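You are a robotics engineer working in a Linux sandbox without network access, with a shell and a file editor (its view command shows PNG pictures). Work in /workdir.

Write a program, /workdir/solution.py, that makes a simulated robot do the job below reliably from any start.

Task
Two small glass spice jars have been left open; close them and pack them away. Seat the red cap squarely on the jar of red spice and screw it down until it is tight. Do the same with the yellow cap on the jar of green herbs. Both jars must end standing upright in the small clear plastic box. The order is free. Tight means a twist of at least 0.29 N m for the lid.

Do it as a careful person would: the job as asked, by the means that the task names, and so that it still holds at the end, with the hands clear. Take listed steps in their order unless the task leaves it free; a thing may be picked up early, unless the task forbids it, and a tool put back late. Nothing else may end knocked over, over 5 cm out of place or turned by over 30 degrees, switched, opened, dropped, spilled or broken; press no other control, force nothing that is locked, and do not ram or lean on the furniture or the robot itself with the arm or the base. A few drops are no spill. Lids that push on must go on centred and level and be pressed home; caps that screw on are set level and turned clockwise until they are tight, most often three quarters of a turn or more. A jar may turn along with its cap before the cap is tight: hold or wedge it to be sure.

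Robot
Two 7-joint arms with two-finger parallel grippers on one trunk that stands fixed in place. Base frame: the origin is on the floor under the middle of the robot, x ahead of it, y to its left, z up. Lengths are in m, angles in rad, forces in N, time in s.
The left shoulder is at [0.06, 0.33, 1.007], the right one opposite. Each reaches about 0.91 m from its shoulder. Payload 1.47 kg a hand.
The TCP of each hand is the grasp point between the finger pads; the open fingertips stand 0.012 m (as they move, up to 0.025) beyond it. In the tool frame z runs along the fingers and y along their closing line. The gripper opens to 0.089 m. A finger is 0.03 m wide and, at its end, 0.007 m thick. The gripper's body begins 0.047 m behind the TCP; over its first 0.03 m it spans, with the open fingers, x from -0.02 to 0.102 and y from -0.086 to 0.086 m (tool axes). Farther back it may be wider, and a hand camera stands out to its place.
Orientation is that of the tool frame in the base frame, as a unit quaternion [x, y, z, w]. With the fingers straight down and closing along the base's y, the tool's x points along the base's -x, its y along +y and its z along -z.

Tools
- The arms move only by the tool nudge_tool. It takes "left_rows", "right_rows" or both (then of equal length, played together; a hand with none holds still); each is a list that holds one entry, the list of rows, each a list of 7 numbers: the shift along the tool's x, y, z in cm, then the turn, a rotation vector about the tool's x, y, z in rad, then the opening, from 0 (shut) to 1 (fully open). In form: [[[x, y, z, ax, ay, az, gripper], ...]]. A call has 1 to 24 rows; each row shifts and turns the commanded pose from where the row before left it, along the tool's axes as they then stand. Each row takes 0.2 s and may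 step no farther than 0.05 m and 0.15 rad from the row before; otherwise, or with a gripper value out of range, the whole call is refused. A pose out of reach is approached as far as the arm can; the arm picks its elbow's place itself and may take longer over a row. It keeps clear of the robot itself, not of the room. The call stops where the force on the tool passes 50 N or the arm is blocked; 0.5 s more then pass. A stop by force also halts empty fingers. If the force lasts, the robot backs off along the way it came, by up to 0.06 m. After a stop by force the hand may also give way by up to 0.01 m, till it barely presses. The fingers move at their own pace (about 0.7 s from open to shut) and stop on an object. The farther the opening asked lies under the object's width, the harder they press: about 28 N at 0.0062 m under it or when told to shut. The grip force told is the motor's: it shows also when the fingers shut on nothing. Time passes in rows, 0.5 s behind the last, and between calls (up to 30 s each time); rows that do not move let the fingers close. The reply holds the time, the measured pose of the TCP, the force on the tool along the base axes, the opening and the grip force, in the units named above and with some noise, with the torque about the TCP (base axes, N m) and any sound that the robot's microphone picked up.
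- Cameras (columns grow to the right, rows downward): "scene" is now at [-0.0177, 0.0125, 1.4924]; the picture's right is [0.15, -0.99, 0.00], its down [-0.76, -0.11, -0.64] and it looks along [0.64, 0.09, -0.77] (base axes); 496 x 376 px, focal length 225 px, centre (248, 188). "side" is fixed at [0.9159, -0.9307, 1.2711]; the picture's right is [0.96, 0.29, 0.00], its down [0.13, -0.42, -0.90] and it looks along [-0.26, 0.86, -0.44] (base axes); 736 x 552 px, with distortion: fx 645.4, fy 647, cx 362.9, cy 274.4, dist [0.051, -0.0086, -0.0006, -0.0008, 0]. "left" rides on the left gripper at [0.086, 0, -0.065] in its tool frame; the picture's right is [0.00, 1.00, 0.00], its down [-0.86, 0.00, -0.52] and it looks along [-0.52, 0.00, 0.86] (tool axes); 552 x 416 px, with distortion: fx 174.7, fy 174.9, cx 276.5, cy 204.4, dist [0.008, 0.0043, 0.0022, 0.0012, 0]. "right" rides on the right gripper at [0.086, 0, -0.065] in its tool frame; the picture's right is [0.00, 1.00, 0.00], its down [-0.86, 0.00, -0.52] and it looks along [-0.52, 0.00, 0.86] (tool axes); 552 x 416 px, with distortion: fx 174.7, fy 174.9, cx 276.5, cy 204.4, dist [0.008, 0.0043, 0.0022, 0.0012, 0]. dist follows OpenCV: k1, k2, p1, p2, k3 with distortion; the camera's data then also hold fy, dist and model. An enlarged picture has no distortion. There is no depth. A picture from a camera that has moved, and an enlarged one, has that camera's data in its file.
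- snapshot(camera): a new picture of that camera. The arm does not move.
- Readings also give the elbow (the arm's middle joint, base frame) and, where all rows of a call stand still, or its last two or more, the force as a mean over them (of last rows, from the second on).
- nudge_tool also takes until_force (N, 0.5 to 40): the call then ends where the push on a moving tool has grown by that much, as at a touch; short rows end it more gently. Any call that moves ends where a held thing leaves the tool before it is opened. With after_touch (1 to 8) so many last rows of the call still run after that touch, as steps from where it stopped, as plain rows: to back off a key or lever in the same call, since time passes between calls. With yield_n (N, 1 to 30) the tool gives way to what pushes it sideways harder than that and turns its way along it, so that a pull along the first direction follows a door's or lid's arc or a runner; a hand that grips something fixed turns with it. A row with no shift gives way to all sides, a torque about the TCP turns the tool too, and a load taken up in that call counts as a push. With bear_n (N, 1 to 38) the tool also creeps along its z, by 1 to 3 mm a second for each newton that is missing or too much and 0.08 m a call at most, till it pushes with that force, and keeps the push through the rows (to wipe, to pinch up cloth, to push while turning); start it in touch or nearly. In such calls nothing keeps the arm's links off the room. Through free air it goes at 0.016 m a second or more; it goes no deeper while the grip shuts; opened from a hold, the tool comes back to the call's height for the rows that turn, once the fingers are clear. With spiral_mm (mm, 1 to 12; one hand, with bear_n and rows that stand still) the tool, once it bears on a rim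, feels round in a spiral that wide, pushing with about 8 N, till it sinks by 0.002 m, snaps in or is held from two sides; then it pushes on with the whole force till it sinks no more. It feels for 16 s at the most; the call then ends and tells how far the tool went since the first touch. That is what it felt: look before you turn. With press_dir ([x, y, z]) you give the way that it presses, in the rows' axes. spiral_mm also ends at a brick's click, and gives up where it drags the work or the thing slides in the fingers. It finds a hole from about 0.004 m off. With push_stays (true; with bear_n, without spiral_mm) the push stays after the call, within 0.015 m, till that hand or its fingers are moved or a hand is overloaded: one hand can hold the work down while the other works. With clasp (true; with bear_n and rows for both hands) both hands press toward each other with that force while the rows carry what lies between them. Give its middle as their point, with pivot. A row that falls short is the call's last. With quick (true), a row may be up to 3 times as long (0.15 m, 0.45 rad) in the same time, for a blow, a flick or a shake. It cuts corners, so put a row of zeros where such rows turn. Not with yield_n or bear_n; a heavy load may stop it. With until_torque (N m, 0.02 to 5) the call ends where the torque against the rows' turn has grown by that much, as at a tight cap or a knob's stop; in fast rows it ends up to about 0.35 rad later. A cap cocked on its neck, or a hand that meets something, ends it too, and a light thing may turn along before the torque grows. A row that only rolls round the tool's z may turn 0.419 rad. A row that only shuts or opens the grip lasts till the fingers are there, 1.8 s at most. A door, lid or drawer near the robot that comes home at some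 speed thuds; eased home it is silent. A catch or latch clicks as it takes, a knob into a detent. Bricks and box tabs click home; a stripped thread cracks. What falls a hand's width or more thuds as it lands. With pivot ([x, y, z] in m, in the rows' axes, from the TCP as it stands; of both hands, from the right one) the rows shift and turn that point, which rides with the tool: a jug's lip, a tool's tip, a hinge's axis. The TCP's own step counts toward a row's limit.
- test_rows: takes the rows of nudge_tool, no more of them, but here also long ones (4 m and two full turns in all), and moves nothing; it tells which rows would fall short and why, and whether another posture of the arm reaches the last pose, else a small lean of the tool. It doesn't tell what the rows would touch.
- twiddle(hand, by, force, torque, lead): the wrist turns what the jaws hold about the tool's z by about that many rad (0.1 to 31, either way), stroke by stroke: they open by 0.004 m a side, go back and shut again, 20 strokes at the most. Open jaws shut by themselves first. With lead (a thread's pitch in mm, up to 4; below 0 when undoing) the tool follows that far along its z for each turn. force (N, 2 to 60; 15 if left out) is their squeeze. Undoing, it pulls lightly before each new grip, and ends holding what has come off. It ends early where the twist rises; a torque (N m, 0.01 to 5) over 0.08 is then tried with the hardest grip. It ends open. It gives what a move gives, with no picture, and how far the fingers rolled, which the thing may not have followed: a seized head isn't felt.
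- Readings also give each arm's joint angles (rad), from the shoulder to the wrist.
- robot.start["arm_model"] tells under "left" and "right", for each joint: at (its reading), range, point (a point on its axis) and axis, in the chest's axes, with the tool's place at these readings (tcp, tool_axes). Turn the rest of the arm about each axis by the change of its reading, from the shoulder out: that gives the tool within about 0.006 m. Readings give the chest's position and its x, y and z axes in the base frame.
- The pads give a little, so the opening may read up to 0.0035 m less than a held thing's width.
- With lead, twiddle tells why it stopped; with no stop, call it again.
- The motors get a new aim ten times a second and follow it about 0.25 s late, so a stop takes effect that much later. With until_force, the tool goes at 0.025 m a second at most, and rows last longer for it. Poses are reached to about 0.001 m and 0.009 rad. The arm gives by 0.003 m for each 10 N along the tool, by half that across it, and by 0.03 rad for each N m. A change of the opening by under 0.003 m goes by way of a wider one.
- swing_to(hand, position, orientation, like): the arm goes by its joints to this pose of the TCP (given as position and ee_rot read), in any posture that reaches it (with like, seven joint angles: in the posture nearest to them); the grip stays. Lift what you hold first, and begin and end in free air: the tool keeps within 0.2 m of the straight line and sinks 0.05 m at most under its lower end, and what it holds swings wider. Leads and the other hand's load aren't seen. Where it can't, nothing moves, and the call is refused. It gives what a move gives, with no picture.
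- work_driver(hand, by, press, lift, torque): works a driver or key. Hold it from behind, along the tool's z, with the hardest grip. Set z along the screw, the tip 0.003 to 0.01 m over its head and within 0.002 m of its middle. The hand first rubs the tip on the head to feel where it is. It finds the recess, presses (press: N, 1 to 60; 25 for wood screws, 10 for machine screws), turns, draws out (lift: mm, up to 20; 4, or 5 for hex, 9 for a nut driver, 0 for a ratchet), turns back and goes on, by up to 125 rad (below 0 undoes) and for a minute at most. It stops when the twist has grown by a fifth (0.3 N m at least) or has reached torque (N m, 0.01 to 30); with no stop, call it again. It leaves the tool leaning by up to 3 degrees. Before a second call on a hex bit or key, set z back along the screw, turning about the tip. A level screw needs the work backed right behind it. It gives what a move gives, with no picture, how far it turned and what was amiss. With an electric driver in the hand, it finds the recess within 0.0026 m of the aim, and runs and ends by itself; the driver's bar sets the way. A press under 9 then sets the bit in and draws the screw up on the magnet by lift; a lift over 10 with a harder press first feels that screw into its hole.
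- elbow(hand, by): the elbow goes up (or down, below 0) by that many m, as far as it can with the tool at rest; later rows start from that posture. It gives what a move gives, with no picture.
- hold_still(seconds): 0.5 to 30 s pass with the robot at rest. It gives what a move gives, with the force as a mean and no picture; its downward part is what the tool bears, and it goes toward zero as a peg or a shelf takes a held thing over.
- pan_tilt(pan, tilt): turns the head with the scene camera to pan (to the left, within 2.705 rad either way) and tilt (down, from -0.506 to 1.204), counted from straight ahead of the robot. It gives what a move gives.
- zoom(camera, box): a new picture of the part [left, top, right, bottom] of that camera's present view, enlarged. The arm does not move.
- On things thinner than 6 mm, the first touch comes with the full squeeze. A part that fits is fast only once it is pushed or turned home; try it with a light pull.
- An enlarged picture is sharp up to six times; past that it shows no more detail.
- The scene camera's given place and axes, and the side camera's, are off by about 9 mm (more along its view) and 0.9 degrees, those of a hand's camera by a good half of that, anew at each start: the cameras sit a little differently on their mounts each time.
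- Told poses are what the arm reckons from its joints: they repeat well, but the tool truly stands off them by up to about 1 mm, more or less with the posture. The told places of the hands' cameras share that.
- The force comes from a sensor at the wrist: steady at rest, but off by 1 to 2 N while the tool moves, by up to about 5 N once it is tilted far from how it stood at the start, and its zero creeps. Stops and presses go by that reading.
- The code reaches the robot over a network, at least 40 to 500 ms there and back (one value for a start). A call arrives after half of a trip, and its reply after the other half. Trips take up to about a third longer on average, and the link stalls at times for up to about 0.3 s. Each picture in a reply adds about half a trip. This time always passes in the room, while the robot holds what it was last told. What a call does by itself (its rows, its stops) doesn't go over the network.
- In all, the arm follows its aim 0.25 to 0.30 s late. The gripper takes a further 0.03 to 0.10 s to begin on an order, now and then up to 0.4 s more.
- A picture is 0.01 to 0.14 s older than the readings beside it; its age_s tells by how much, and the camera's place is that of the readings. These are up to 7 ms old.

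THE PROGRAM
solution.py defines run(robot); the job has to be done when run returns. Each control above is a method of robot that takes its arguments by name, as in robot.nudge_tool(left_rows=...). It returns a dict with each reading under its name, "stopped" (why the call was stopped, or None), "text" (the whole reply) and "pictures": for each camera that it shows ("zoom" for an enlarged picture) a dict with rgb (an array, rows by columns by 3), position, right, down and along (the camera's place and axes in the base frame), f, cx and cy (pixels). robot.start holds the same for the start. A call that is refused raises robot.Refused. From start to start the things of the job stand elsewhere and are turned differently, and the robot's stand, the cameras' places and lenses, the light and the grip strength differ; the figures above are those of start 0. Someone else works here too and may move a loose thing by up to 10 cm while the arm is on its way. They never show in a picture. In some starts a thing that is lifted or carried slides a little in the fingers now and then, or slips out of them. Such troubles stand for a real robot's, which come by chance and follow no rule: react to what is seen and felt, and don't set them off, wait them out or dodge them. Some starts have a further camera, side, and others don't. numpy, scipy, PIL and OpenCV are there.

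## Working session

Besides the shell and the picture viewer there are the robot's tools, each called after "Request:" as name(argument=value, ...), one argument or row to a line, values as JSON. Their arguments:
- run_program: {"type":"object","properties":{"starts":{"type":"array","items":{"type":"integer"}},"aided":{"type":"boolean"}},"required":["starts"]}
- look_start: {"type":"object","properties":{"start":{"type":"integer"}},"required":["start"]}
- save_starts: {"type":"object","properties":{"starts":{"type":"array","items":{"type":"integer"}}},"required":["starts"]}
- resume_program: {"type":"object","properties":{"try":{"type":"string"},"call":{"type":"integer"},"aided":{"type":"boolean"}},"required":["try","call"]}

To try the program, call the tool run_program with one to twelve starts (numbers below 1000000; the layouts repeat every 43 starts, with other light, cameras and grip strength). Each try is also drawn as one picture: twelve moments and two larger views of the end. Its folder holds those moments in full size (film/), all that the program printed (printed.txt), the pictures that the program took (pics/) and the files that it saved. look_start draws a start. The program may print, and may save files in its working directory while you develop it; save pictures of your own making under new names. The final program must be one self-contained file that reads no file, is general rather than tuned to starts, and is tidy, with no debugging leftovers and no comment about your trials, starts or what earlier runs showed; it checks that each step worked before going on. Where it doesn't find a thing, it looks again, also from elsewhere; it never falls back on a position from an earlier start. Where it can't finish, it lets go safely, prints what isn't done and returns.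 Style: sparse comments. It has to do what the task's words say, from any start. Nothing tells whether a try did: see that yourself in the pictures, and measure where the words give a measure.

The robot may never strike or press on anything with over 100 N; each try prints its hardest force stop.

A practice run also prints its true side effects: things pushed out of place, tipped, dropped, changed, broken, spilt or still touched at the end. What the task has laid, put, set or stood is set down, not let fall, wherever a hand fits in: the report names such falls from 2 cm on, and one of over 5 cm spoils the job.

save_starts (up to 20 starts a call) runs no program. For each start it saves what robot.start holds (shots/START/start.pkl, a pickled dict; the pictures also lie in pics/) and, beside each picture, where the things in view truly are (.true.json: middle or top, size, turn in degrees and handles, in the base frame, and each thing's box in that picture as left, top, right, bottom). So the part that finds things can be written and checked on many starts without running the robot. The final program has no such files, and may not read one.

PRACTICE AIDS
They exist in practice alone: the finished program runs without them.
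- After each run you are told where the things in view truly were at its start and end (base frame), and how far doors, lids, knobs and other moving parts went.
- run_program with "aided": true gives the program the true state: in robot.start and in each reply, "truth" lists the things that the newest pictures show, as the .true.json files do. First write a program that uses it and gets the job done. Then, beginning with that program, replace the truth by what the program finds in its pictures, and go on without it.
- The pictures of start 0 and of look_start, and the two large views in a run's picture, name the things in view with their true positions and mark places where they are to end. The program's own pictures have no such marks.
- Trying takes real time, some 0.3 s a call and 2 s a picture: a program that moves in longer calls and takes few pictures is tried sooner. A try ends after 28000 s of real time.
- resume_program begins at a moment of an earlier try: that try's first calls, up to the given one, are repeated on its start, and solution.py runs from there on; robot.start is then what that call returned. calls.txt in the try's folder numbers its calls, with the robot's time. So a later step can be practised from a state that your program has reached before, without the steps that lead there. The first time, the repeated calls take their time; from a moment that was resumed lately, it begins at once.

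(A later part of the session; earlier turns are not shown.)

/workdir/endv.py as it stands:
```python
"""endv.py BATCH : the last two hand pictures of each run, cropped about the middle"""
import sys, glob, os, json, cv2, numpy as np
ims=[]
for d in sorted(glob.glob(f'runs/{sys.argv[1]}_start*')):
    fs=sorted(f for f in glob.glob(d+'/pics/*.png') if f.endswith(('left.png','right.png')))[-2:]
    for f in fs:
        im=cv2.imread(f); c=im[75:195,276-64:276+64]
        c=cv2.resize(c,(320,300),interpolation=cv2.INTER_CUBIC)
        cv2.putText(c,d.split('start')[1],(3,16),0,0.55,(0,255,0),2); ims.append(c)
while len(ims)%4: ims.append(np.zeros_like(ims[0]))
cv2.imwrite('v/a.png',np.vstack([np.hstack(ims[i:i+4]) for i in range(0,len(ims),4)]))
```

Request:
run_program(
  starts=[151,153,156,165,149,154,162,168],
)

```text
start 151: the program ran to its end; ended at 520 s after 230 calls; force stops 0; side effects: none; picture: runs/038_start151/film.png
truly, at the start (base frame, m): paprika jar middle [0.381, -0.389, 0.81], turned -97.0 degrees; oregano jar middle [0.428, -0.159, 0.81], turned -114.0 degrees; food box top [0.422, -0.823, 0.764], turned 49.0 degrees; lid middle [0.38, -0.58, 0.769], turned -90.0 degrees; lid middle [0.39, -0.27, 0.769], turned -90.0 degrees; glass pan lid middle [0.695, -0.54, 0.796], turned -60.0 degrees; left table drawer middle [0.499, -0.45, 0.661], slid to 0.0 (shut 0.0, open 0.32); serving plate middle [0.7, -0.225, 0.772], turned -90.0 degrees; food box middle [0.422, -0.823, 0.79], turned 49.0 degrees
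truly, at the end (base frame, m): paprika jar middle [0.405, -0.844, 0.814], turned 168.0 degrees; oregano jar middle [0.448, -0.794, 0.814], turned -113.0 degrees; food box top [0.422, -0.823, 0.764], turned 49.0 degrees; lid middle [0.448, -0.794, 0.859], turned 65.0 degrees
truly, parts that move: left table drawer slides from 0 (shut) to 320 (open) mm: 0 at the start, 0 to 0 on the way, 0 at the end; less heat key slides from 0 (shut) to 2 (open) mm: -0 at the start, -0 to -0 on the way, -0 at the end; more heat key slides from 0 (shut) to 2 (open) mm: -0 at the start, -0 to -0 on the way, -0 at the end; dial turns from 0 (shut) to 355 (open) degrees: 0 at the start, 0 to 0 on the way, 0 at the end; hob power key slides from 0 (shut) to 2 (open) mm: -0 at the start, -0 to -0 on the way, -0 at the end
The red cap is tight at 0.38 N m.
The yellow cap is tight at 0.39 N m.

start 153: the program ran to its end; ended at 485 s after 248 calls; force stops 0; side effects: none; picture: runs/038_start153/film.png
truly, at the start (base frame, m): paprika jar middle [0.561, 0.09, 0.81], turned 65.0 degrees; oregano jar middle [0.457, 0.103, 0.81], turned 36.0 degrees; food box top [0.816, -0.208, 0.764], turned -68.0 degrees; lid middle [0.608, -0.071, 0.769], turned -45.0 degrees; lid middle [0.396, 0.156, 0.769], turned -45.0 degrees; left table drawer middle [0.6, 0.105, 0.661], slid to 0.0 (shut 0.0, open 0.32); food box middle [0.816, -0.208, 0.79], turned -68.0 degrees
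truly, at the end (base frame, m): paprika jar middle [0.824, -0.232, 0.814], turned 31.0 degrees; oregano jar middle [0.802, -0.173, 0.814], turned 22.0 degrees; food box top [0.816, -0.208, 0.764], turned -68.0 degrees; serving plate middle [0.583, 0.407, 0.772], turned -45.0 degrees
truly, parts that move: left table drawer slides from 0 (shut) to 320 (open) mm: 0 at the start, 0 to 0 on the way, 0 at the end; less heat key slides from 0 (shut) to 2 (open) mm: -0 at the start, -0 to -0 on the way, -0 at the end; more heat key slides from 0 (shut) to 2 (open) mm: -0 at the start, -0 to -0 on the way, -0 at the end; dial turns from 0 (shut) to 355 (open) degrees: 0 at the start, 0 to 0 on the way, 0 at the end; hob power key slides from 0 (shut) to 2 (open) mm: -0 at the start, -0 to -0 on the way, -0 at the end
The red cap is tight at 0.35 N m.
The yellow cap is tight at 0.38 N m.

start 156: the program ran to its end; ended at 550 s after 241 calls; force stops 0; side effects: none; picture: runs/038_start156/film.png
truly, at the start (base frame, m): paprika jar middle [0.465, -0.066, 0.81], turned 105.0 degrees; oregano jar middle [0.53, 0.183, 0.81], turned -118.0 degrees; food box top [0.607, -0.316, 0.764], turned -159.0 degrees; food box middle [0.607, -0.316, 0.79], turned -159.0 degrees; lid middle [0.53, 0.02, 0.769], turned -90.0 degrees; lid middle [0.54, 0.33, 0.769], turned -90.0 degrees; less heat key middle [0.765, -0.25, 0.822], slid to -0.0 (shut 0.0, open 0.002)
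truly, at the end (base frame, m): paprika jar middle [0.633, -0.306, 0.814], turned 106.0 degrees; oregano jar middle [0.571, -0.333, 0.814], turned -118.0 degrees; food box top [0.607, -0.316, 0.764], turned -159.0 degrees; lid middle [0.571, -0.333, 0.859], turned -15.0 degrees; lid middle [0.633, -0.306, 0.859], turned 18.0 degrees; food box middle [0.607, -0.316, 0.79], turned -159.0 degrees
truly, parts that move: less heat key slides from 0 (shut) to 2 (open) mm: -0 at the start, -0 to -0 on the way, -0 at the end; hob power key slides from 0 (shut) to 2 (open) mm: -0 at the start, -0 to -0 on the way, -0 at the end; more heat key slides from 0 (shut) to 2 (open) mm: -0 at the start, -0 to -0 on the way, -0 at the end; left table drawer slides from 0 (shut) to 320 (open) mm: 0 at the start, 0 to 0 on the way, 0 at the end; right table drawer slides from 0 (shut) to 320 (open) mm: 0 at the start, 0 to 0 on the way, 0 at the end
The red cap is tight at 0.38 N m.
The yellow cap is tight at 0.40 N m.

start 165: the program ran to its end; ended at 592 s after 261 calls; force stops 0; side effects: none; picture: runs/038_start165/film.png
truly, at the start (base frame, m): paprika jar middle [0.738, -0.058, 0.81], turned 89.0 degrees; oregano jar middle [0.568, -0.097, 0.81], turned 173.0 degrees; food box top [0.815, -0.308, 0.764], turned -66.0 degrees; lid middle [0.467, 0.085, 0.769], turned -45.0 degrees; lid middle [0.679, -0.141, 0.769], turned -45.0 degrees
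truly, at the end (base frame, m): paprika jar middle [0.799, -0.272, 0.814], turned 60.0 degrees; oregano jar middle [0.823, -0.334, 0.814], turned 173.0 degrees; food box top [0.815, -0.308, 0.764], turned -66.0 degrees
truly, parts that move: left table drawer slides from 0 (shut) to 320 (open) mm: 0 at the start, 0 to 0 on the way, 0 at the end; less heat key slides from 0 (shut) to 2 (open) mm: -0 at the start, -0 to -0 on the way, -0 at the end; dial turns from 0 (shut) to 355 (open) degrees: 0 at the start, 0 to 0 on the way, 0 at the end; more heat key slides from 0 (shut) to 2 (open) mm: -0 at the start, -0 to -0 on the way, -0 at the end; hob power key slides from 0 (shut) to 2 (open) mm: -0 at the start, -0 to -0 on the way, -0 at the end
The yellow cap is tight at 0.38 N m.
The red cap is tight at 0.38 N m.

start 149: the program ran to its end; ended at 718 s after 314 calls; force stops 0; side effects: none; picture: runs/038_start149/film.png
truly, at the start (base frame, m): paprika jar middle [0.286, -0.371, 0.81], turned 77.0 degrees; oregano jar middle [0.28, -0.3, 0.81], turned -27.0 degrees; food box top [0.369, -0.779, 0.764], turned 93.0 degrees; lid middle [0.34, -0.17, 0.769], turned -90.0 degrees; food box middle [0.369, -0.779, 0.79], turned 93.0 degrees; serving plate middle [0.65, -0.125, 0.772], turned -90.0 degrees; lid middle [0.33, -0.48, 0.769], turned -90.0 degrees
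truly, at the end (base frame, m): paprika jar middle [0.369, -0.806, 0.814], turned 91.0 degrees; oregano jar middle [0.366, -0.739, 0.814], turned -27.0 degrees; food box top [0.369, -0.779, 0.764], turned 93.0 degrees; lid middle [0.366, -0.739, 0.859], turned -73.0 degrees; lid middle [0.369, -0.806, 0.859], turned 48.0 degrees; glass pan lid middle [0.645, -0.44, 0.796], turned -60.0 degrees
truly, parts that move: less heat key slides from 0 (shut) to 2 (open) mm: -0 at the start, -0 to -0 on the way, -0 at the end; more heat key slides from 0 (shut) to 2 (open) mm: -0 at the start, -0 to -0 on the way, -0 at the end; hob power key slides from 0 (shut) to 2 (open) mm: -0 at the start, -0 to -0 on the way, -0 at the end; left table drawer slides from 0 (shut) to 320 (open) mm: 0 at the start, 0 to 0 on the way, 0 at the end; dial turns from 0 (shut) to 355 (open) degrees: 0 at the start, 0 to 0 on the way, 0 at the end
The red cap is tight at 0.38 N m.
The yellow cap is tight at 0.41 N m.

start 154: the program ran to its end; ended at 687 s after 290 calls; force stops 0; side effects: none; picture: runs/038_start154/film.png
truly, at the start (base frame, m): paprika jar middle [0.355, -0.055, 0.81], turned 102.0 degrees; oregano jar middle [0.339, 0.169, 0.81], turned -113.0 degrees; food box top [0.296, -0.359, 0.764], turned 70.0 degrees; less heat key middle [0.515, -0.3, 0.822], slid to -0.0 (shut 0.0, open 0.002); glass pan lid middle [0.595, 0.01, 0.796], turned -60.0 degrees; lid middle [0.29, 0.28, 0.769], turned -90.0 degrees; lid middle [0.28, -0.03, 0.769], turned -90.0 degrees; serving plate middle [0.6, 0.325, 0.772], turned -90.0 degrees; left table drawer middle [0.399, 0.1, 0.661], slid to 0.0 (shut 0.0, open 0.32); more heat key middle [0.514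, -0.41, 0.822], slid to -0.0 (shut 0.0, open 0.002); food box middle [0.296, -0.359, 0.79], turned 70.0 degrees; dial middle [0.772, 0.185, 0.808], turned to 0.0 degrees (shut 0.0, open 355.0); baby potato middle [0.707, -0.319, 0.838], turned 10.0 degrees; baby potato middle [0.626, -0.425, 0.841], turned -80.0 degrees; baby potato middle [0.657, -0.408, 0.839], turned -90.0 degrees; kitchen timer middle [0.772, 0.185, 0.777], turned -78.0 degrees
truly, at the end (base frame, m): paprika jar middle [0.281, -0.394, 0.814], turned 118.0 degrees; oregano jar middle [0.309, -0.326, 0.814], turned -114.0 degrees; food box top [0.296, -0.359, 0.764], turned 70.0 degrees; lid middle [0.281, -0.394, 0.859], turned 116.0 degrees; lid middle [0.309, -0.326, 0.859], turned -40.0 degrees; food box middle [0.296, -0.359, 0.79], turned 70.0 degrees; more heat key middle [0.514, -0.41, 0.822], slid to -0.0 (shut 0.0, open 0.002); hob power key middle [0.513, -0.493, 0.822], slid to -0.0 (shut 0.0, open 0.002); less heat key middle [0.515, -0.3, 0.822], slid to -0.0 (shut 0.0, open 0.002); baby potato middle [0.626, -0.425, 0.841], turned -80.0 degrees; baby potato middle [0.639, -0.343, 0.839], turned -130.0 degrees; baby potato middle [0.644, -0.377, 0.837], turned -100.0 degrees; baby potato middle [0.651, -0.449, 0.838], turned -130.0 degrees; baby potato middle [0.657, -0.408, 0.839], turned -90.0 degrees; baby potato middle [0.672, -0.357, 0.842], turned -20.0 degrees; serving plate middle [0.6, 0.325, 0.772], turned -90.0 degrees
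truly, parts that move: less heat key slides from 0 (shut) to 2 (open) mm: -0 at the start, -0 to -0 on the way, -0 at the end; left table drawer slides from 0 (shut) to 320 (open) mm: 0 at the start, 0 to 0 on the way, 0 at the end; more heat key slides from 0 (shut) to 2 (open) mm: -0 at the start, -0 to -0 on the way, -0 at the end; dial turns from 0 (shut) to 355 (open) degrees: 0 at the start, 0 to 0 on the way, 0 at the end; hob power key slides from 0 (shut) to 2 (open) mm: -0 at the start, -0 to -0 on the way, -0 at the end; right table drawer slides from 0 (shut) to 320 (open) mm: 0 at the start, 0 to 0 on the way, 0 at the end; kitchen scale tare button slides from 0 (shut) to 2 (open) mm: -0 at the start, -0 to -0 on the way, -0 at the end
The yellow cap is tight at 0.38 N m.
The red cap is tight at 0.38 N m.
Looking again: the left hand did not get there: out of reach.

start 162: the program ran to its end; ended at 588 s after 261 calls; force stops 0; side effects: none; picture: runs/038_start162/film.png
truly, at the start (base frame, m): paprika jar middle [0.733, -0.092, 0.81], turned 68.0 degrees; oregano jar middle [0.513, 0.059, 0.81], turned 26.0 degrees; food box top [0.943, -0.278, 0.764], turned -15.0 degrees; lid middle [0.431, 0.12, 0.769], turned -45.0 degrees; lid middle [0.644, -0.106, 0.769], turned -45.0 degrees; serving plate middle [0.619, 0.371, 0.772], turned -45.0 degrees
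truly, at the end (base frame, m): paprika jar middle [0.906, -0.268, 0.814], turned 67.0 degrees; oregano jar middle [0.954, -0.281, 0.814], turned 26.0 degrees; food box top [0.943, -0.278, 0.764], turned -15.0 degrees; serving plate middle [0.619, 0.371, 0.772], turned -45.0 degrees
truly, parts that move: less heat key slides from 0 (shut) to 2 (open) mm: -0 at the start, -0 to -0 on the way, -0 at the end; left table drawer slides from 0 (shut) to 320 (open) mm: 0 at the start, 0 to 0 on the way, 0 at the end; dial turns from 0 (shut) to 355 (open) degrees: 0 at the start, 0 to 0 on the way, 0 at the end; more heat key slides from 0 (shut) to 2 (open) mm: -0 at the start, -0 to -0 on the way, -0 at the end; hob power key slides from 0 (shut) to 2 (open) mm: -0 at the start, -0 to -0 on the way, -0 at the end
The yellow cap is tight at 0.39 N m.
The red cap is tight at 0.38 N m.

start 168: the program ran to its end; ended at 511 s after 253 calls; force stops 0; side effects: none; picture: runs/038_start168/film.png
truly, at the start (base frame, m): paprika jar middle [0.622, -0.083, 0.81], turned 145.0 degrees; oregano jar middle [0.552, -0.108, 0.81], turned 38.0 degrees; food box top [0.905, -0.363, 0.764], turned 98.0 degrees; lid middle [0.467, 0.085, 0.769], turned -45.0 degrees; serving plate middle [0.654, 0.336, 0.772], turned -45.0 degrees; left table drawer middle [0.671, 0.035, 0.661], slid to 0.0 (shut 0.0, open 0.32); lid middle [0.679, -0.141, 0.769], turned -45.0 degrees
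truly, at the end (base frame, m): paprika jar middle [0.901, -0.326, 0.814], turned 115.0 degrees; oregano jar middle [0.908, -0.391, 0.814], turned 42.0 degrees; food box top [0.905, -0.363, 0.764], turned 98.0 degrees
truly, parts that move: left table drawer slides from 0 (shut) to 320 (open) mm: 0 at the start, 0 to 0 on the way, 0 at the end; less heat key slides from 0 (shut) to 2 (open) mm: -0 at the start, -0 to -0 on the way, -0 at the end; dial turns from 0 (shut) to 355 (open) degrees: 0 at the start, 0 to 0 on the way, 0 at the end; more heat key slides from 0 (shut) to 2 (open) mm: -0 at the start, -0 to -0 on the way, -0 at the end; hob power key slides from 0 (shut) to 2 (open) mm: -0 at the start, -0 to -0 on the way, -0 at the end
The yellow cap is tight at 0.40 N m.
The red cap is tight at 0.39 N m.
```

```bash
cd /workdir && python3 endv.py 038 && cmp solution.py runs/038_start151/solution.py && grep -n "#" solution.py | head -20; grep -n -E "open\(|import |pickle|truth" solution.py
```

```text
315:# Colours by log(R/G), log(G/B) and log brightness against the table's.
6:import cv2
7:import numpy as np
8:from scipy import ndimage, optimize, spatial
9:from scipy.spatial.transform import Rotation
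```

View /workdir/v/a.png

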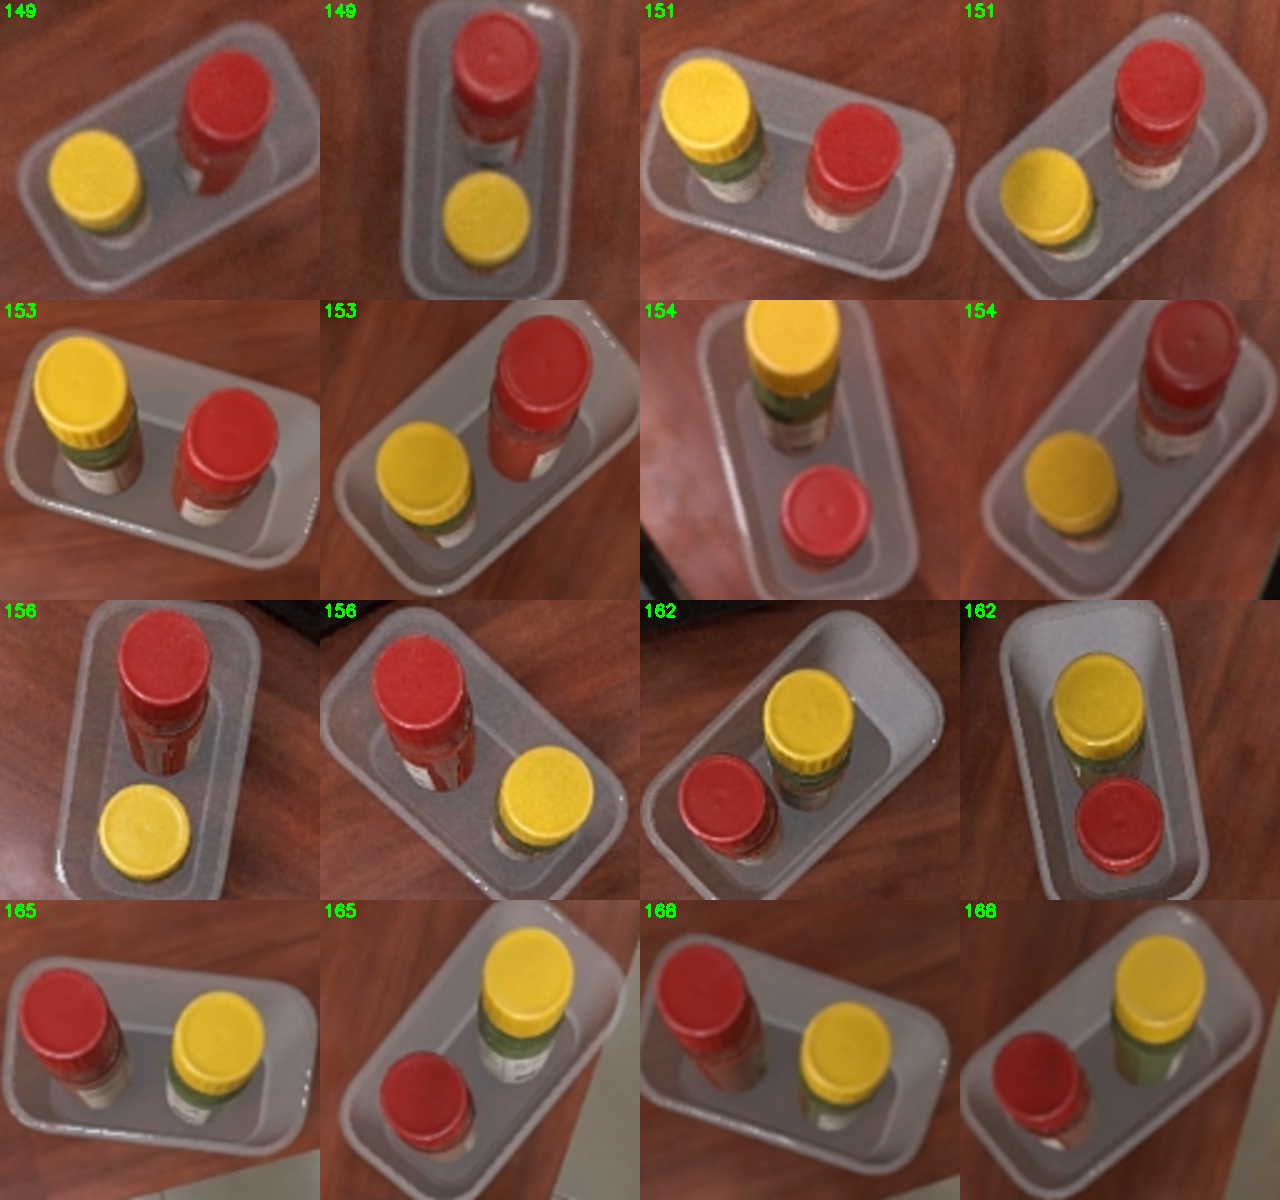

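View /workdir/runs/038_start154/film.png

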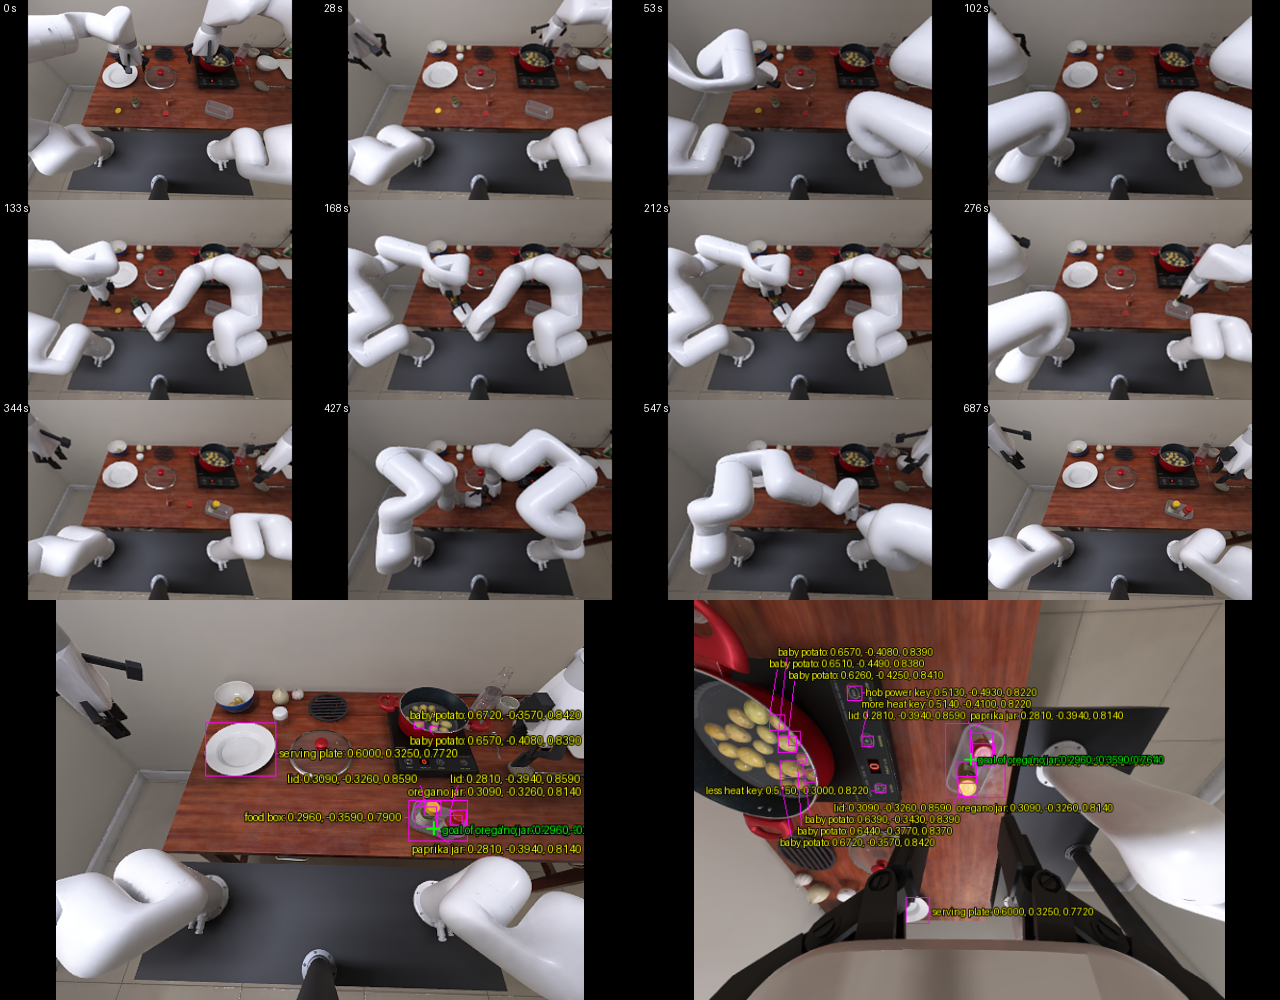

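Request:
run_program(
  starts=[215,219,222,226,238,244,249,256],
)

```text
start 215: the program ran to its end; ended at 711 s after 307 calls; force stops 0; side effects: none; picture: runs/039_start215/film.png
truly, at the start (base frame, m): paprika jar middle [0.527, 0.079, 0.81], turned -32.0 degrees; oregano jar middle [0.521, 0.212, 0.81], turned -173.0 degrees; food box top [0.917, -0.345, 0.764], turned -30.0 degrees; lid middle [0.431, 0.12, 0.769], turned -45.0 degrees; serving plate middle [0.619, 0.371, 0.772], turned -45.0 degrees; lid middle [0.644, -0.106, 0.769], turned -45.0 degrees; left table drawer middle [0.636, 0.07, 0.661], slid to 0.0 (shut 0.0, open 0.32)
truly, at the end (base frame, m): paprika jar middle [0.942, -0.36, 0.814], turned -1.0 degrees; oregano jar middle [0.887, -0.329, 0.814], turned 171.0 degrees; food box top [0.917, -0.345, 0.764], turned -30.0 degrees; serving plate middle [0.619, 0.371, 0.772], turned -45.0 degrees
truly, parts that move: left table drawer slides from 0 (shut) to 320 (open) mm: 0 at the start, 0 to 0 on the way, 0 at the end; less heat key slides from 0 (shut) to 2 (open) mm: -0 at the start, -0 to -0 on the way, -0 at the end; dial turns from 0 (shut) to 355 (open) degrees: 0 at the start, 0 to 0 on the way, 0 at the end; more heat key slides from 0 (shut) to 2 (open) mm: -0 at the start, -0 to -0 on the way, -0 at the end; hob power key slides from 0 (shut) to 2 (open) mm: -0 at the start, -0 to -0 on the way, -0 at the end
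The red cap is tight at 0.38 N m.
Looking again: the right hand did not get there: out of reach.
The yellow cap is tight at 0.38 N m.

start 219: the program ran to its end; ended at 549 s after 248 calls; force stops 0; side effects: none; picture: runs/039_start219/film.png
truly, at the start (base frame, m): paprika jar middle [0.639, -0.026, 0.81], turned 65.0 degrees; oregano jar middle [0.514, -0.032, 0.81], turned -163.0 degrees; food box top [0.868, -0.271, 0.764], turned 130.0 degrees; lid middle [0.431, 0.12, 0.769], turned -45.0 degrees; lid middle [0.644, -0.106, 0.769], turned -45.0 degrees
truly, at the end (base frame, m): paprika jar middle [0.844, -0.24, 0.814], turned 65.0 degrees; oregano jar middle [0.887, -0.292, 0.814], turned -163.0 degrees; food box top [0.868, -0.271, 0.764], turned 130.0 degrees; serving plate middle [0.619, 0.371, 0.772], turned -45.0 degrees
truly, parts that move: less heat key slides from 0 (shut) to 2 (open) mm: -0 at the start, -0 to -0 on the way, -0 at the end; left table drawer slides from 0 (shut) to 320 (open) mm: 0 at the start, 0 to 0 on the way, 0 at the end; dial turns from 0 (shut) to 355 (open) degrees: 0 at the start, 0 to 0 on the way, 0 at the end; more heat key slides from 0 (shut) to 2 (open) mm: -0 at the start, -0 to -0 on the way, -0 at the end; hob power key slides from 0 (shut) to 2 (open) mm: -0 at the start, -0 to -0 on the way, -0 at the end
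The yellow cap is tight at 0.38 N m.
The red cap is tight at 0.38 N m.

start 222: the program ran to its end; ended at 589 s after 242 calls; force stops 0; side effects: none; picture: runs/039_start222/film.png
truly, at the start (base frame, m): paprika jar middle [0.623, 0.038, 0.81], turned 87.0 degrees; oregano jar middle [0.461, 0.05, 0.81], turned 71.0 degrees; food box top [0.783, -0.218, 0.764], turned -90.0 degrees; serving plate middle [0.583, 0.407, 0.772], turned -45.0 degrees; lid middle [0.396, 0.156, 0.769], turned -45.0 degrees; lid middle [0.608, -0.07, 0.769], turned -45.0 degrees; dial middle [0.804, 0.43, 0.808], turned to 0.0 degrees (shut 0.0, open 355.0); glass pan lid middle [0.802, 0.181, 0.796], turned -15.0 degrees; kitchen timer middle [0.804, 0.43, 0.777], turned -33.0 degrees; left table drawer middle [0.6, 0.106, 0.661], slid to 0.0 (shut 0.0, open 0.32); food box middle [0.783, -0.218, 0.79], turned -90.0 degrees
truly, at the end (base frame, m): paprika jar middle [0.783, -0.257, 0.814], turned 88.0 degrees; oregano jar middle [0.783, -0.185, 0.814], turned 70.0 degrees; food box top [0.783, -0.218, 0.764], turned -90.0 degrees; serving plate middle [0.583, 0.407, 0.772], turned -45.0 degrees
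truly, parts that move: dial turns from 0 (shut) to 355 (open) degrees: 0 at the start, 0 to 0 on the way, 0 at the end; left table drawer slides from 0 (shut) to 320 (open) mm: 0 at the start, 0 to 0 on the way, 0 at the end; less heat key slides from 0 (shut) to 2 (open) mm: -0 at the start, -0 to -0 on the way, -0 at the end; more heat key slides from 0 (shut) to 2 (open) mm: -0 at the start, -0 to -0 on the way, -0 at the end; hob power key slides from 0 (shut) to 2 (open) mm: -0 at the start, -0 to -0 on the way, -0 at the end
The yellow cap is tight at 0.38 N m.
The red cap is tight at 0.38 N m.

start 226: the program ran to its end; ended at 647 s after 285 calls; force stops 0; side effects: none; picture: runs/039_start226/film.png
truly, at the start (base frame, m): paprika jar middle [0.624, 0.014, 0.81], turned -165.0 degrees; oregano jar middle [0.535, -0.044, 0.81], turned -33.0 degrees; food box top [0.82, -0.292, 0.764], turned 71.0 degrees; lid middle [0.431, 0.12, 0.769], turned -45.0 degrees; lid middle [0.644, -0.106, 0.769], turned -45.0 degrees; serving plate middle [0.619, 0.371, 0.772], turned -45.0 degrees; left table drawer middle [0.636, 0.07, 0.661], slid to 0.0 (shut 0.0, open 0.32)
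truly, at the end (base frame, m): paprika jar middle [0.822, -0.275, 0.814], turned 180.0 degrees; oregano jar middle [0.804, -0.331, 0.814], turned -32.0 degrees; food box top [0.82, -0.292, 0.764], turned 71.0 degrees; serving plate middle [0.619, 0.371, 0.772], turned -45.0 degrees
truly, parts that move: left table drawer slides from 0 (shut) to 320 (open) mm: 0 at the start, 0 to 0 on the way, 0 at the end; less heat key slides from 0 (shut) to 2 (open) mm: -0 at the start, -0 to -0 on the way, -0 at the end; dial turns from 0 (shut) to 355 (open) degrees: 0 at the start, 0 to 0 on the way, 0 at the end; more heat key slides from 0 (shut) to 2 (open) mm: -0 at the start, -0 to -0 on the way, -0 at the end; hob power key slides from 0 (shut) to 2 (open) mm: -0 at the start, -0 to -0 on the way, -0 at the end
The red cap is tight at 0.36 N m.
Looking again: the jar of spice has slid in the right hand.
The yellow cap is tight at 0.39 N m.

start 238: the program ran to its end; ended at 530 s after 232 calls; force stops 0; side effects: none; picture: runs/039_start238/film.png
truly, at the start (base frame, m): paprika jar middle [0.636, -0.186, 0.81], turned 32.0 degrees; oregano jar middle [0.585, 0.058, 0.81], turned -12.0 degrees; food box top [0.79, -0.278, 0.764], turned -116.0 degrees; lid middle [0.431, 0.12, 0.769], turned -45.0 degrees; lid middle [0.644, -0.106, 0.769], turned -45.0 degrees; left table drawer middle [0.636, 0.07, 0.661], slid to 0.0 (shut 0.0, open 0.32); serving plate middle [0.619, 0.371, 0.772], turned -45.0 degrees; glass pan lid middle [0.838, 0.145, 0.796], turned -15.0 degrees
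truly, at the end (base frame, m): paprika jar middle [0.797, -0.264, 0.814], turned 31.0 degrees; oregano jar middle [0.773, -0.312, 0.814], turned -11.0 degrees; food box top [0.79, -0.278, 0.764], turned -116.0 degrees; serving plate middle [0.619, 0.371, 0.772], turned -45.0 degrees
truly, parts that move: left table drawer slides from 0 (shut) to 320 (open) mm: 0 at the start, 0 to 0 on the way, 0 at the end; less heat key slides from 0 (shut) to 2 (open) mm: -0 at the start, -0 to -0 on the way, -0 at the end; dial turns from 0 (shut) to 355 (open) degrees: 0 at the start, 0 to 0 on the way, 0 at the end; more heat key slides from 0 (shut) to 2 (open) mm: -0 at the start, -0 to -0 on the way, -0 at the end; hob power key slides from 0 (shut) to 2 (open) mm: -0 at the start, -0 to -0 on the way, -0 at the end
The red cap is tight at 0.38 N m.
The yellow cap is tight at 0.38 N m.

start 244: the program ran to its end; ended at 519 s after 240 calls; force stops 0; side effects: none; picture: runs/039_start244/film.png
truly, at the start (base frame, m): paprika jar middle [0.615, -0.024, 0.81], turned -95.0 degrees; oregano jar middle [0.494, -0.008, 0.81], turned -74.0 degrees; food box top [0.752, -0.283, 0.764], turned 103.0 degrees; lid middle [0.431, 0.05, 0.769], turned -45.0 degrees; lid middle [0.644, -0.177, 0.769], turned -45.0 degrees; food box middle [0.752, -0.283, 0.79], turned 103.0 degrees; serving plate middle [0.619, 0.301, 0.772], turned -45.0 degrees; left table drawer middle [0.636, 0.0, 0.661], slid to 0.0 (shut 0.0, open 0.32)
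truly, at the end (base frame, m): paprika jar middle [0.742, -0.244, 0.814], turned -140.0 degrees; oregano jar middle [0.755, -0.309, 0.814], turned -73.0 degrees; food box top [0.752, -0.283, 0.764], turned 103.0 degrees
truly, parts that move: left table drawer slides from 0 (shut) to 320 (open) mm: 0 at the start, 0 to 0 on the way, 0 at the end; less heat key slides from 0 (shut) to 2 (open) mm: -0 at the start, -0 to -0 on the way, -0 at the end; dial turns from 0 (shut) to 355 (open) degrees: 0 at the start, 0 to 0 on the way, 0 at the end; more heat key slides from 0 (shut) to 2 (open) mm: -0 at the start, -0 to -0 on the way, -0 at the end; hob power key slides from 0 (shut) to 2 (open) mm: -0 at the start, -0 to -0 on the way, -0 at the end
The yellow cap is tight at 0.39 N m.
The red cap is tight at 0.39 N m.

start 249: the program ran to its end; ended at 480 s after 232 calls; force stops 0; side effects: none; picture: runs/039_start249/film.png
truly, at the start (base frame, m): paprika jar middle [0.593, -0.002, 0.81], turned 144.0 degrees; oregano jar middle [0.496, 0.037, 0.81], turned 147.0 degrees; food box top [0.743, -0.211, 0.764], turned -41.0 degrees; food box middle [0.743, -0.211, 0.79], turned -41.0 degrees; lid middle [0.644, -0.106, 0.769], turned -45.0 degrees; lid middle [0.431, 0.12, 0.769], turned -45.0 degrees
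truly, at the end (base frame, m): paprika jar middle [0.714, -0.186, 0.814], turned 129.0 degrees; oregano jar middle [0.762, -0.23, 0.814], turned 147.0 degrees; food box top [0.743, -0.211, 0.764], turned -41.0 degrees; serving plate middle [0.619, 0.371, 0.772], turned -45.0 degrees
truly, parts that move: less heat key slides from 0 (shut) to 2 (open) mm: -0 at the start, -0 to -0 on the way, -0 at the end; left table drawer slides from 0 (shut) to 320 (open) mm: 0 at the start, 0 to 0 on the way, 0 at the end; dial turns from 0 (shut) to 355 (open) degrees: 0 at the start, 0 to 0 on the way, 0 at the end; more heat key slides from 0 (shut) to 2 (open) mm: -0 at the start, -0 to -0 on the way, -0 at the end; hob power key slides from 0 (shut) to 2 (open) mm: -0 at the start, -0 to -0 on the way, -0 at the end
The yellow cap is tight at 0.38 N m.
The red cap is tight at 0.38 N m.

start 256: the program ran to its end; ended at 539 s after 260 calls; force stops 0; side effects: none; picture: runs/039_start256/film.png
truly, at the start (base frame, m): paprika jar middle [0.588, -0.016, 0.81], turned -141.0 degrees; oregano jar middle [0.404, 0.011, 0.81], turned 53.0 degrees; food box top [0.769, -0.275, 0.764], turned 45.0 degrees; lid middle [0.396, 0.085, 0.769], turned -45.0 degrees; lid middle [0.608, -0.141, 0.769], turned -45.0 degrees; serving plate middle [0.583, 0.336, 0.772], turned -45.0 degrees; food box middle [0.769, -0.275, 0.79], turned 45.0 degrees
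truly, at the end (base frame, m): paprika jar middle [0.782, -0.262, 0.814], turned -170.0 degrees; oregano jar middle [0.741, -0.305, 0.814], turned 47.0 degrees; food box top [0.769, -0.275, 0.764], turned 45.0 degrees; serving plate middle [0.583, 0.336, 0.772], turned -45.0 degrees
truly, parts that move: less heat key slides from 0 (shut) to 2 (open) mm: -0 at the start, -0 to -0 on the way, -0 at the end; left table drawer slides from 0 (shut) to 320 (open) mm: 0 at the start, 0 to 0 on the way, 0 at the end; dial turns from 0 (shut) to 355 (open) degrees: 0 at the start, 0 to 0 on the way, 0 at the end; more heat key slides from 0 (shut) to 2 (open) mm: -0 at the start, -0 to -0 on the way, -0 at the end; hob power key slides from 0 (shut) to 2 (open) mm: -0 at the start, -0 to -0 on the way, -0 at the end
Looking again: the jar of spice is not where it was.
The red cap is tight at 0.38 N m.
The yellow cap is tight at 0.39 N m.
```

```bash
cd /workdir && python3 endv.py 039 && cmp solution.py runs/039_start215/solution.py && echo "final file = file last run" && cat runs/031_*/printed.txt runs/038_*/printed.txt runs/039_*/printed.txt | sed -E 's/The (red|yellow) cap/cap/' | sort | uniq -c; grep -l "Stopping" runs/029_*/printed.txt; cat runs/029_start131/printed.txt
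```

```text
final file = file last run
      1 Looking again: the jar of spice has slid in the right hand.
      1 Looking again: the jar of spice is not where it was.
      1 Looking again: the left hand did not get there: out of reach.
      1 Looking again: the right hand did not get there: out of reach.
      1 Looking again: the yellow cap slipped out of the left hand.
      1 cap is tight at 0.35 N m.
      2 cap is tight at 0.36 N m.
     27 cap is tight at 0.38 N m.
     14 cap is tight at 0.39 N m.
      2 cap is tight at 0.40 N m.
      2 cap is tight at 0.41 N m.
runs/029_start131/printed.txt
The red cap is tight at 0.38 N m.
Looking again: the jar of spice has slid in the right hand.
Stopping: can't multiply sequence by non-int of type 'numpy.bool'.
Not done: the jar of spice does not stand in the box.
Not done: the yellow cap is not tight on the jar of herbs.
Not done: the jar of herbs does not stand in the box.
```

View /workdir/v/a.png

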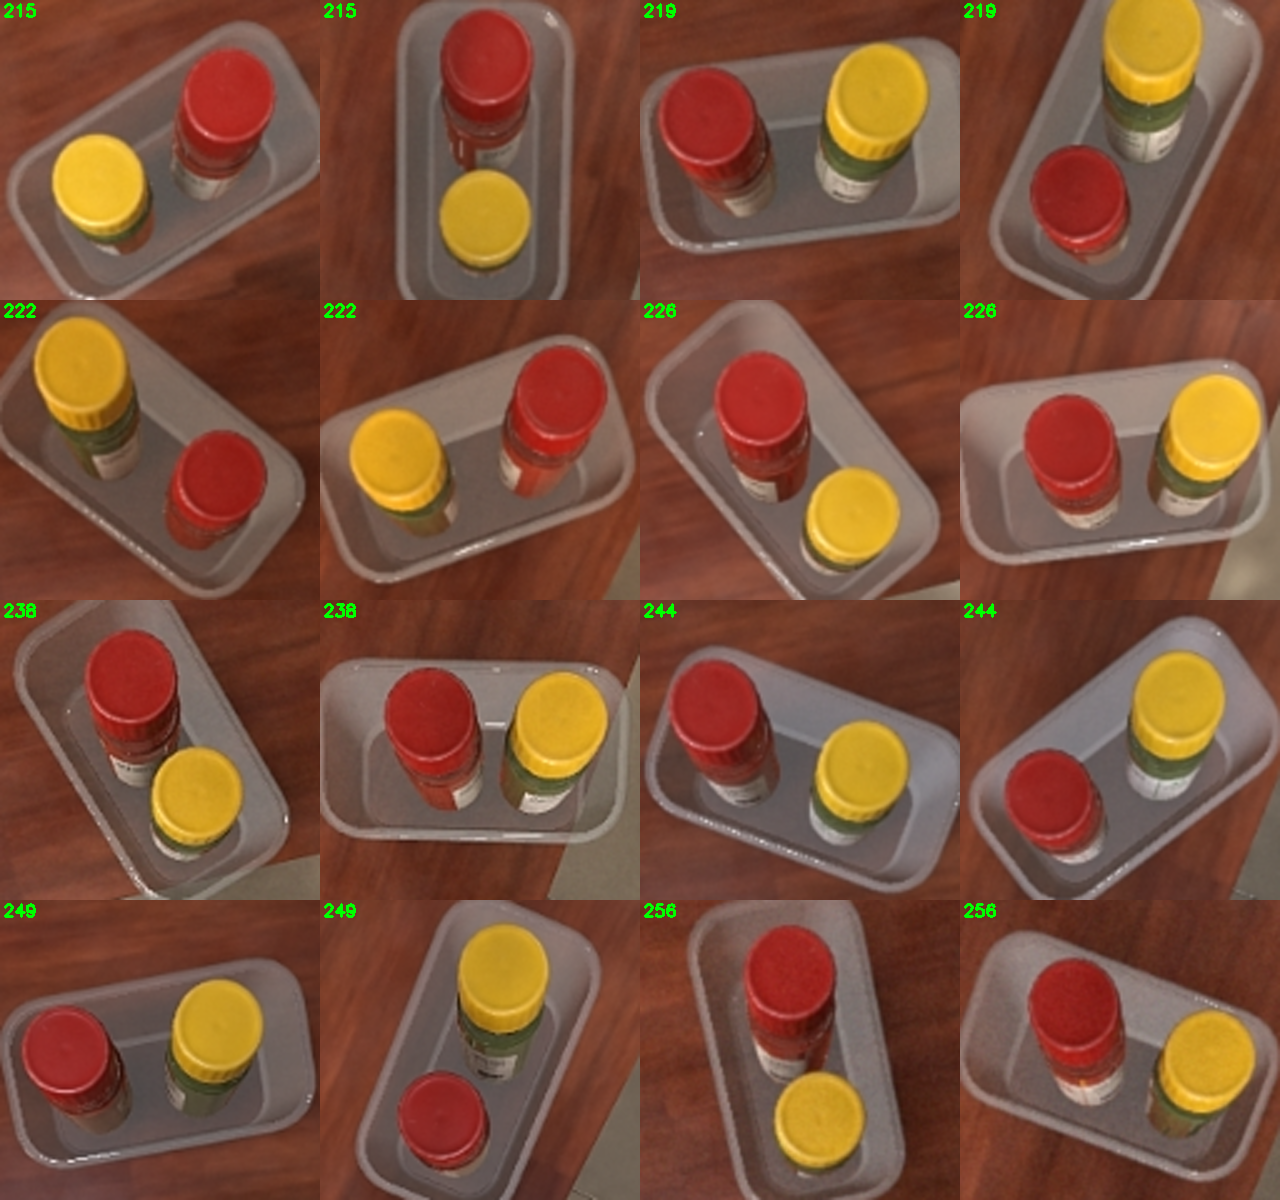

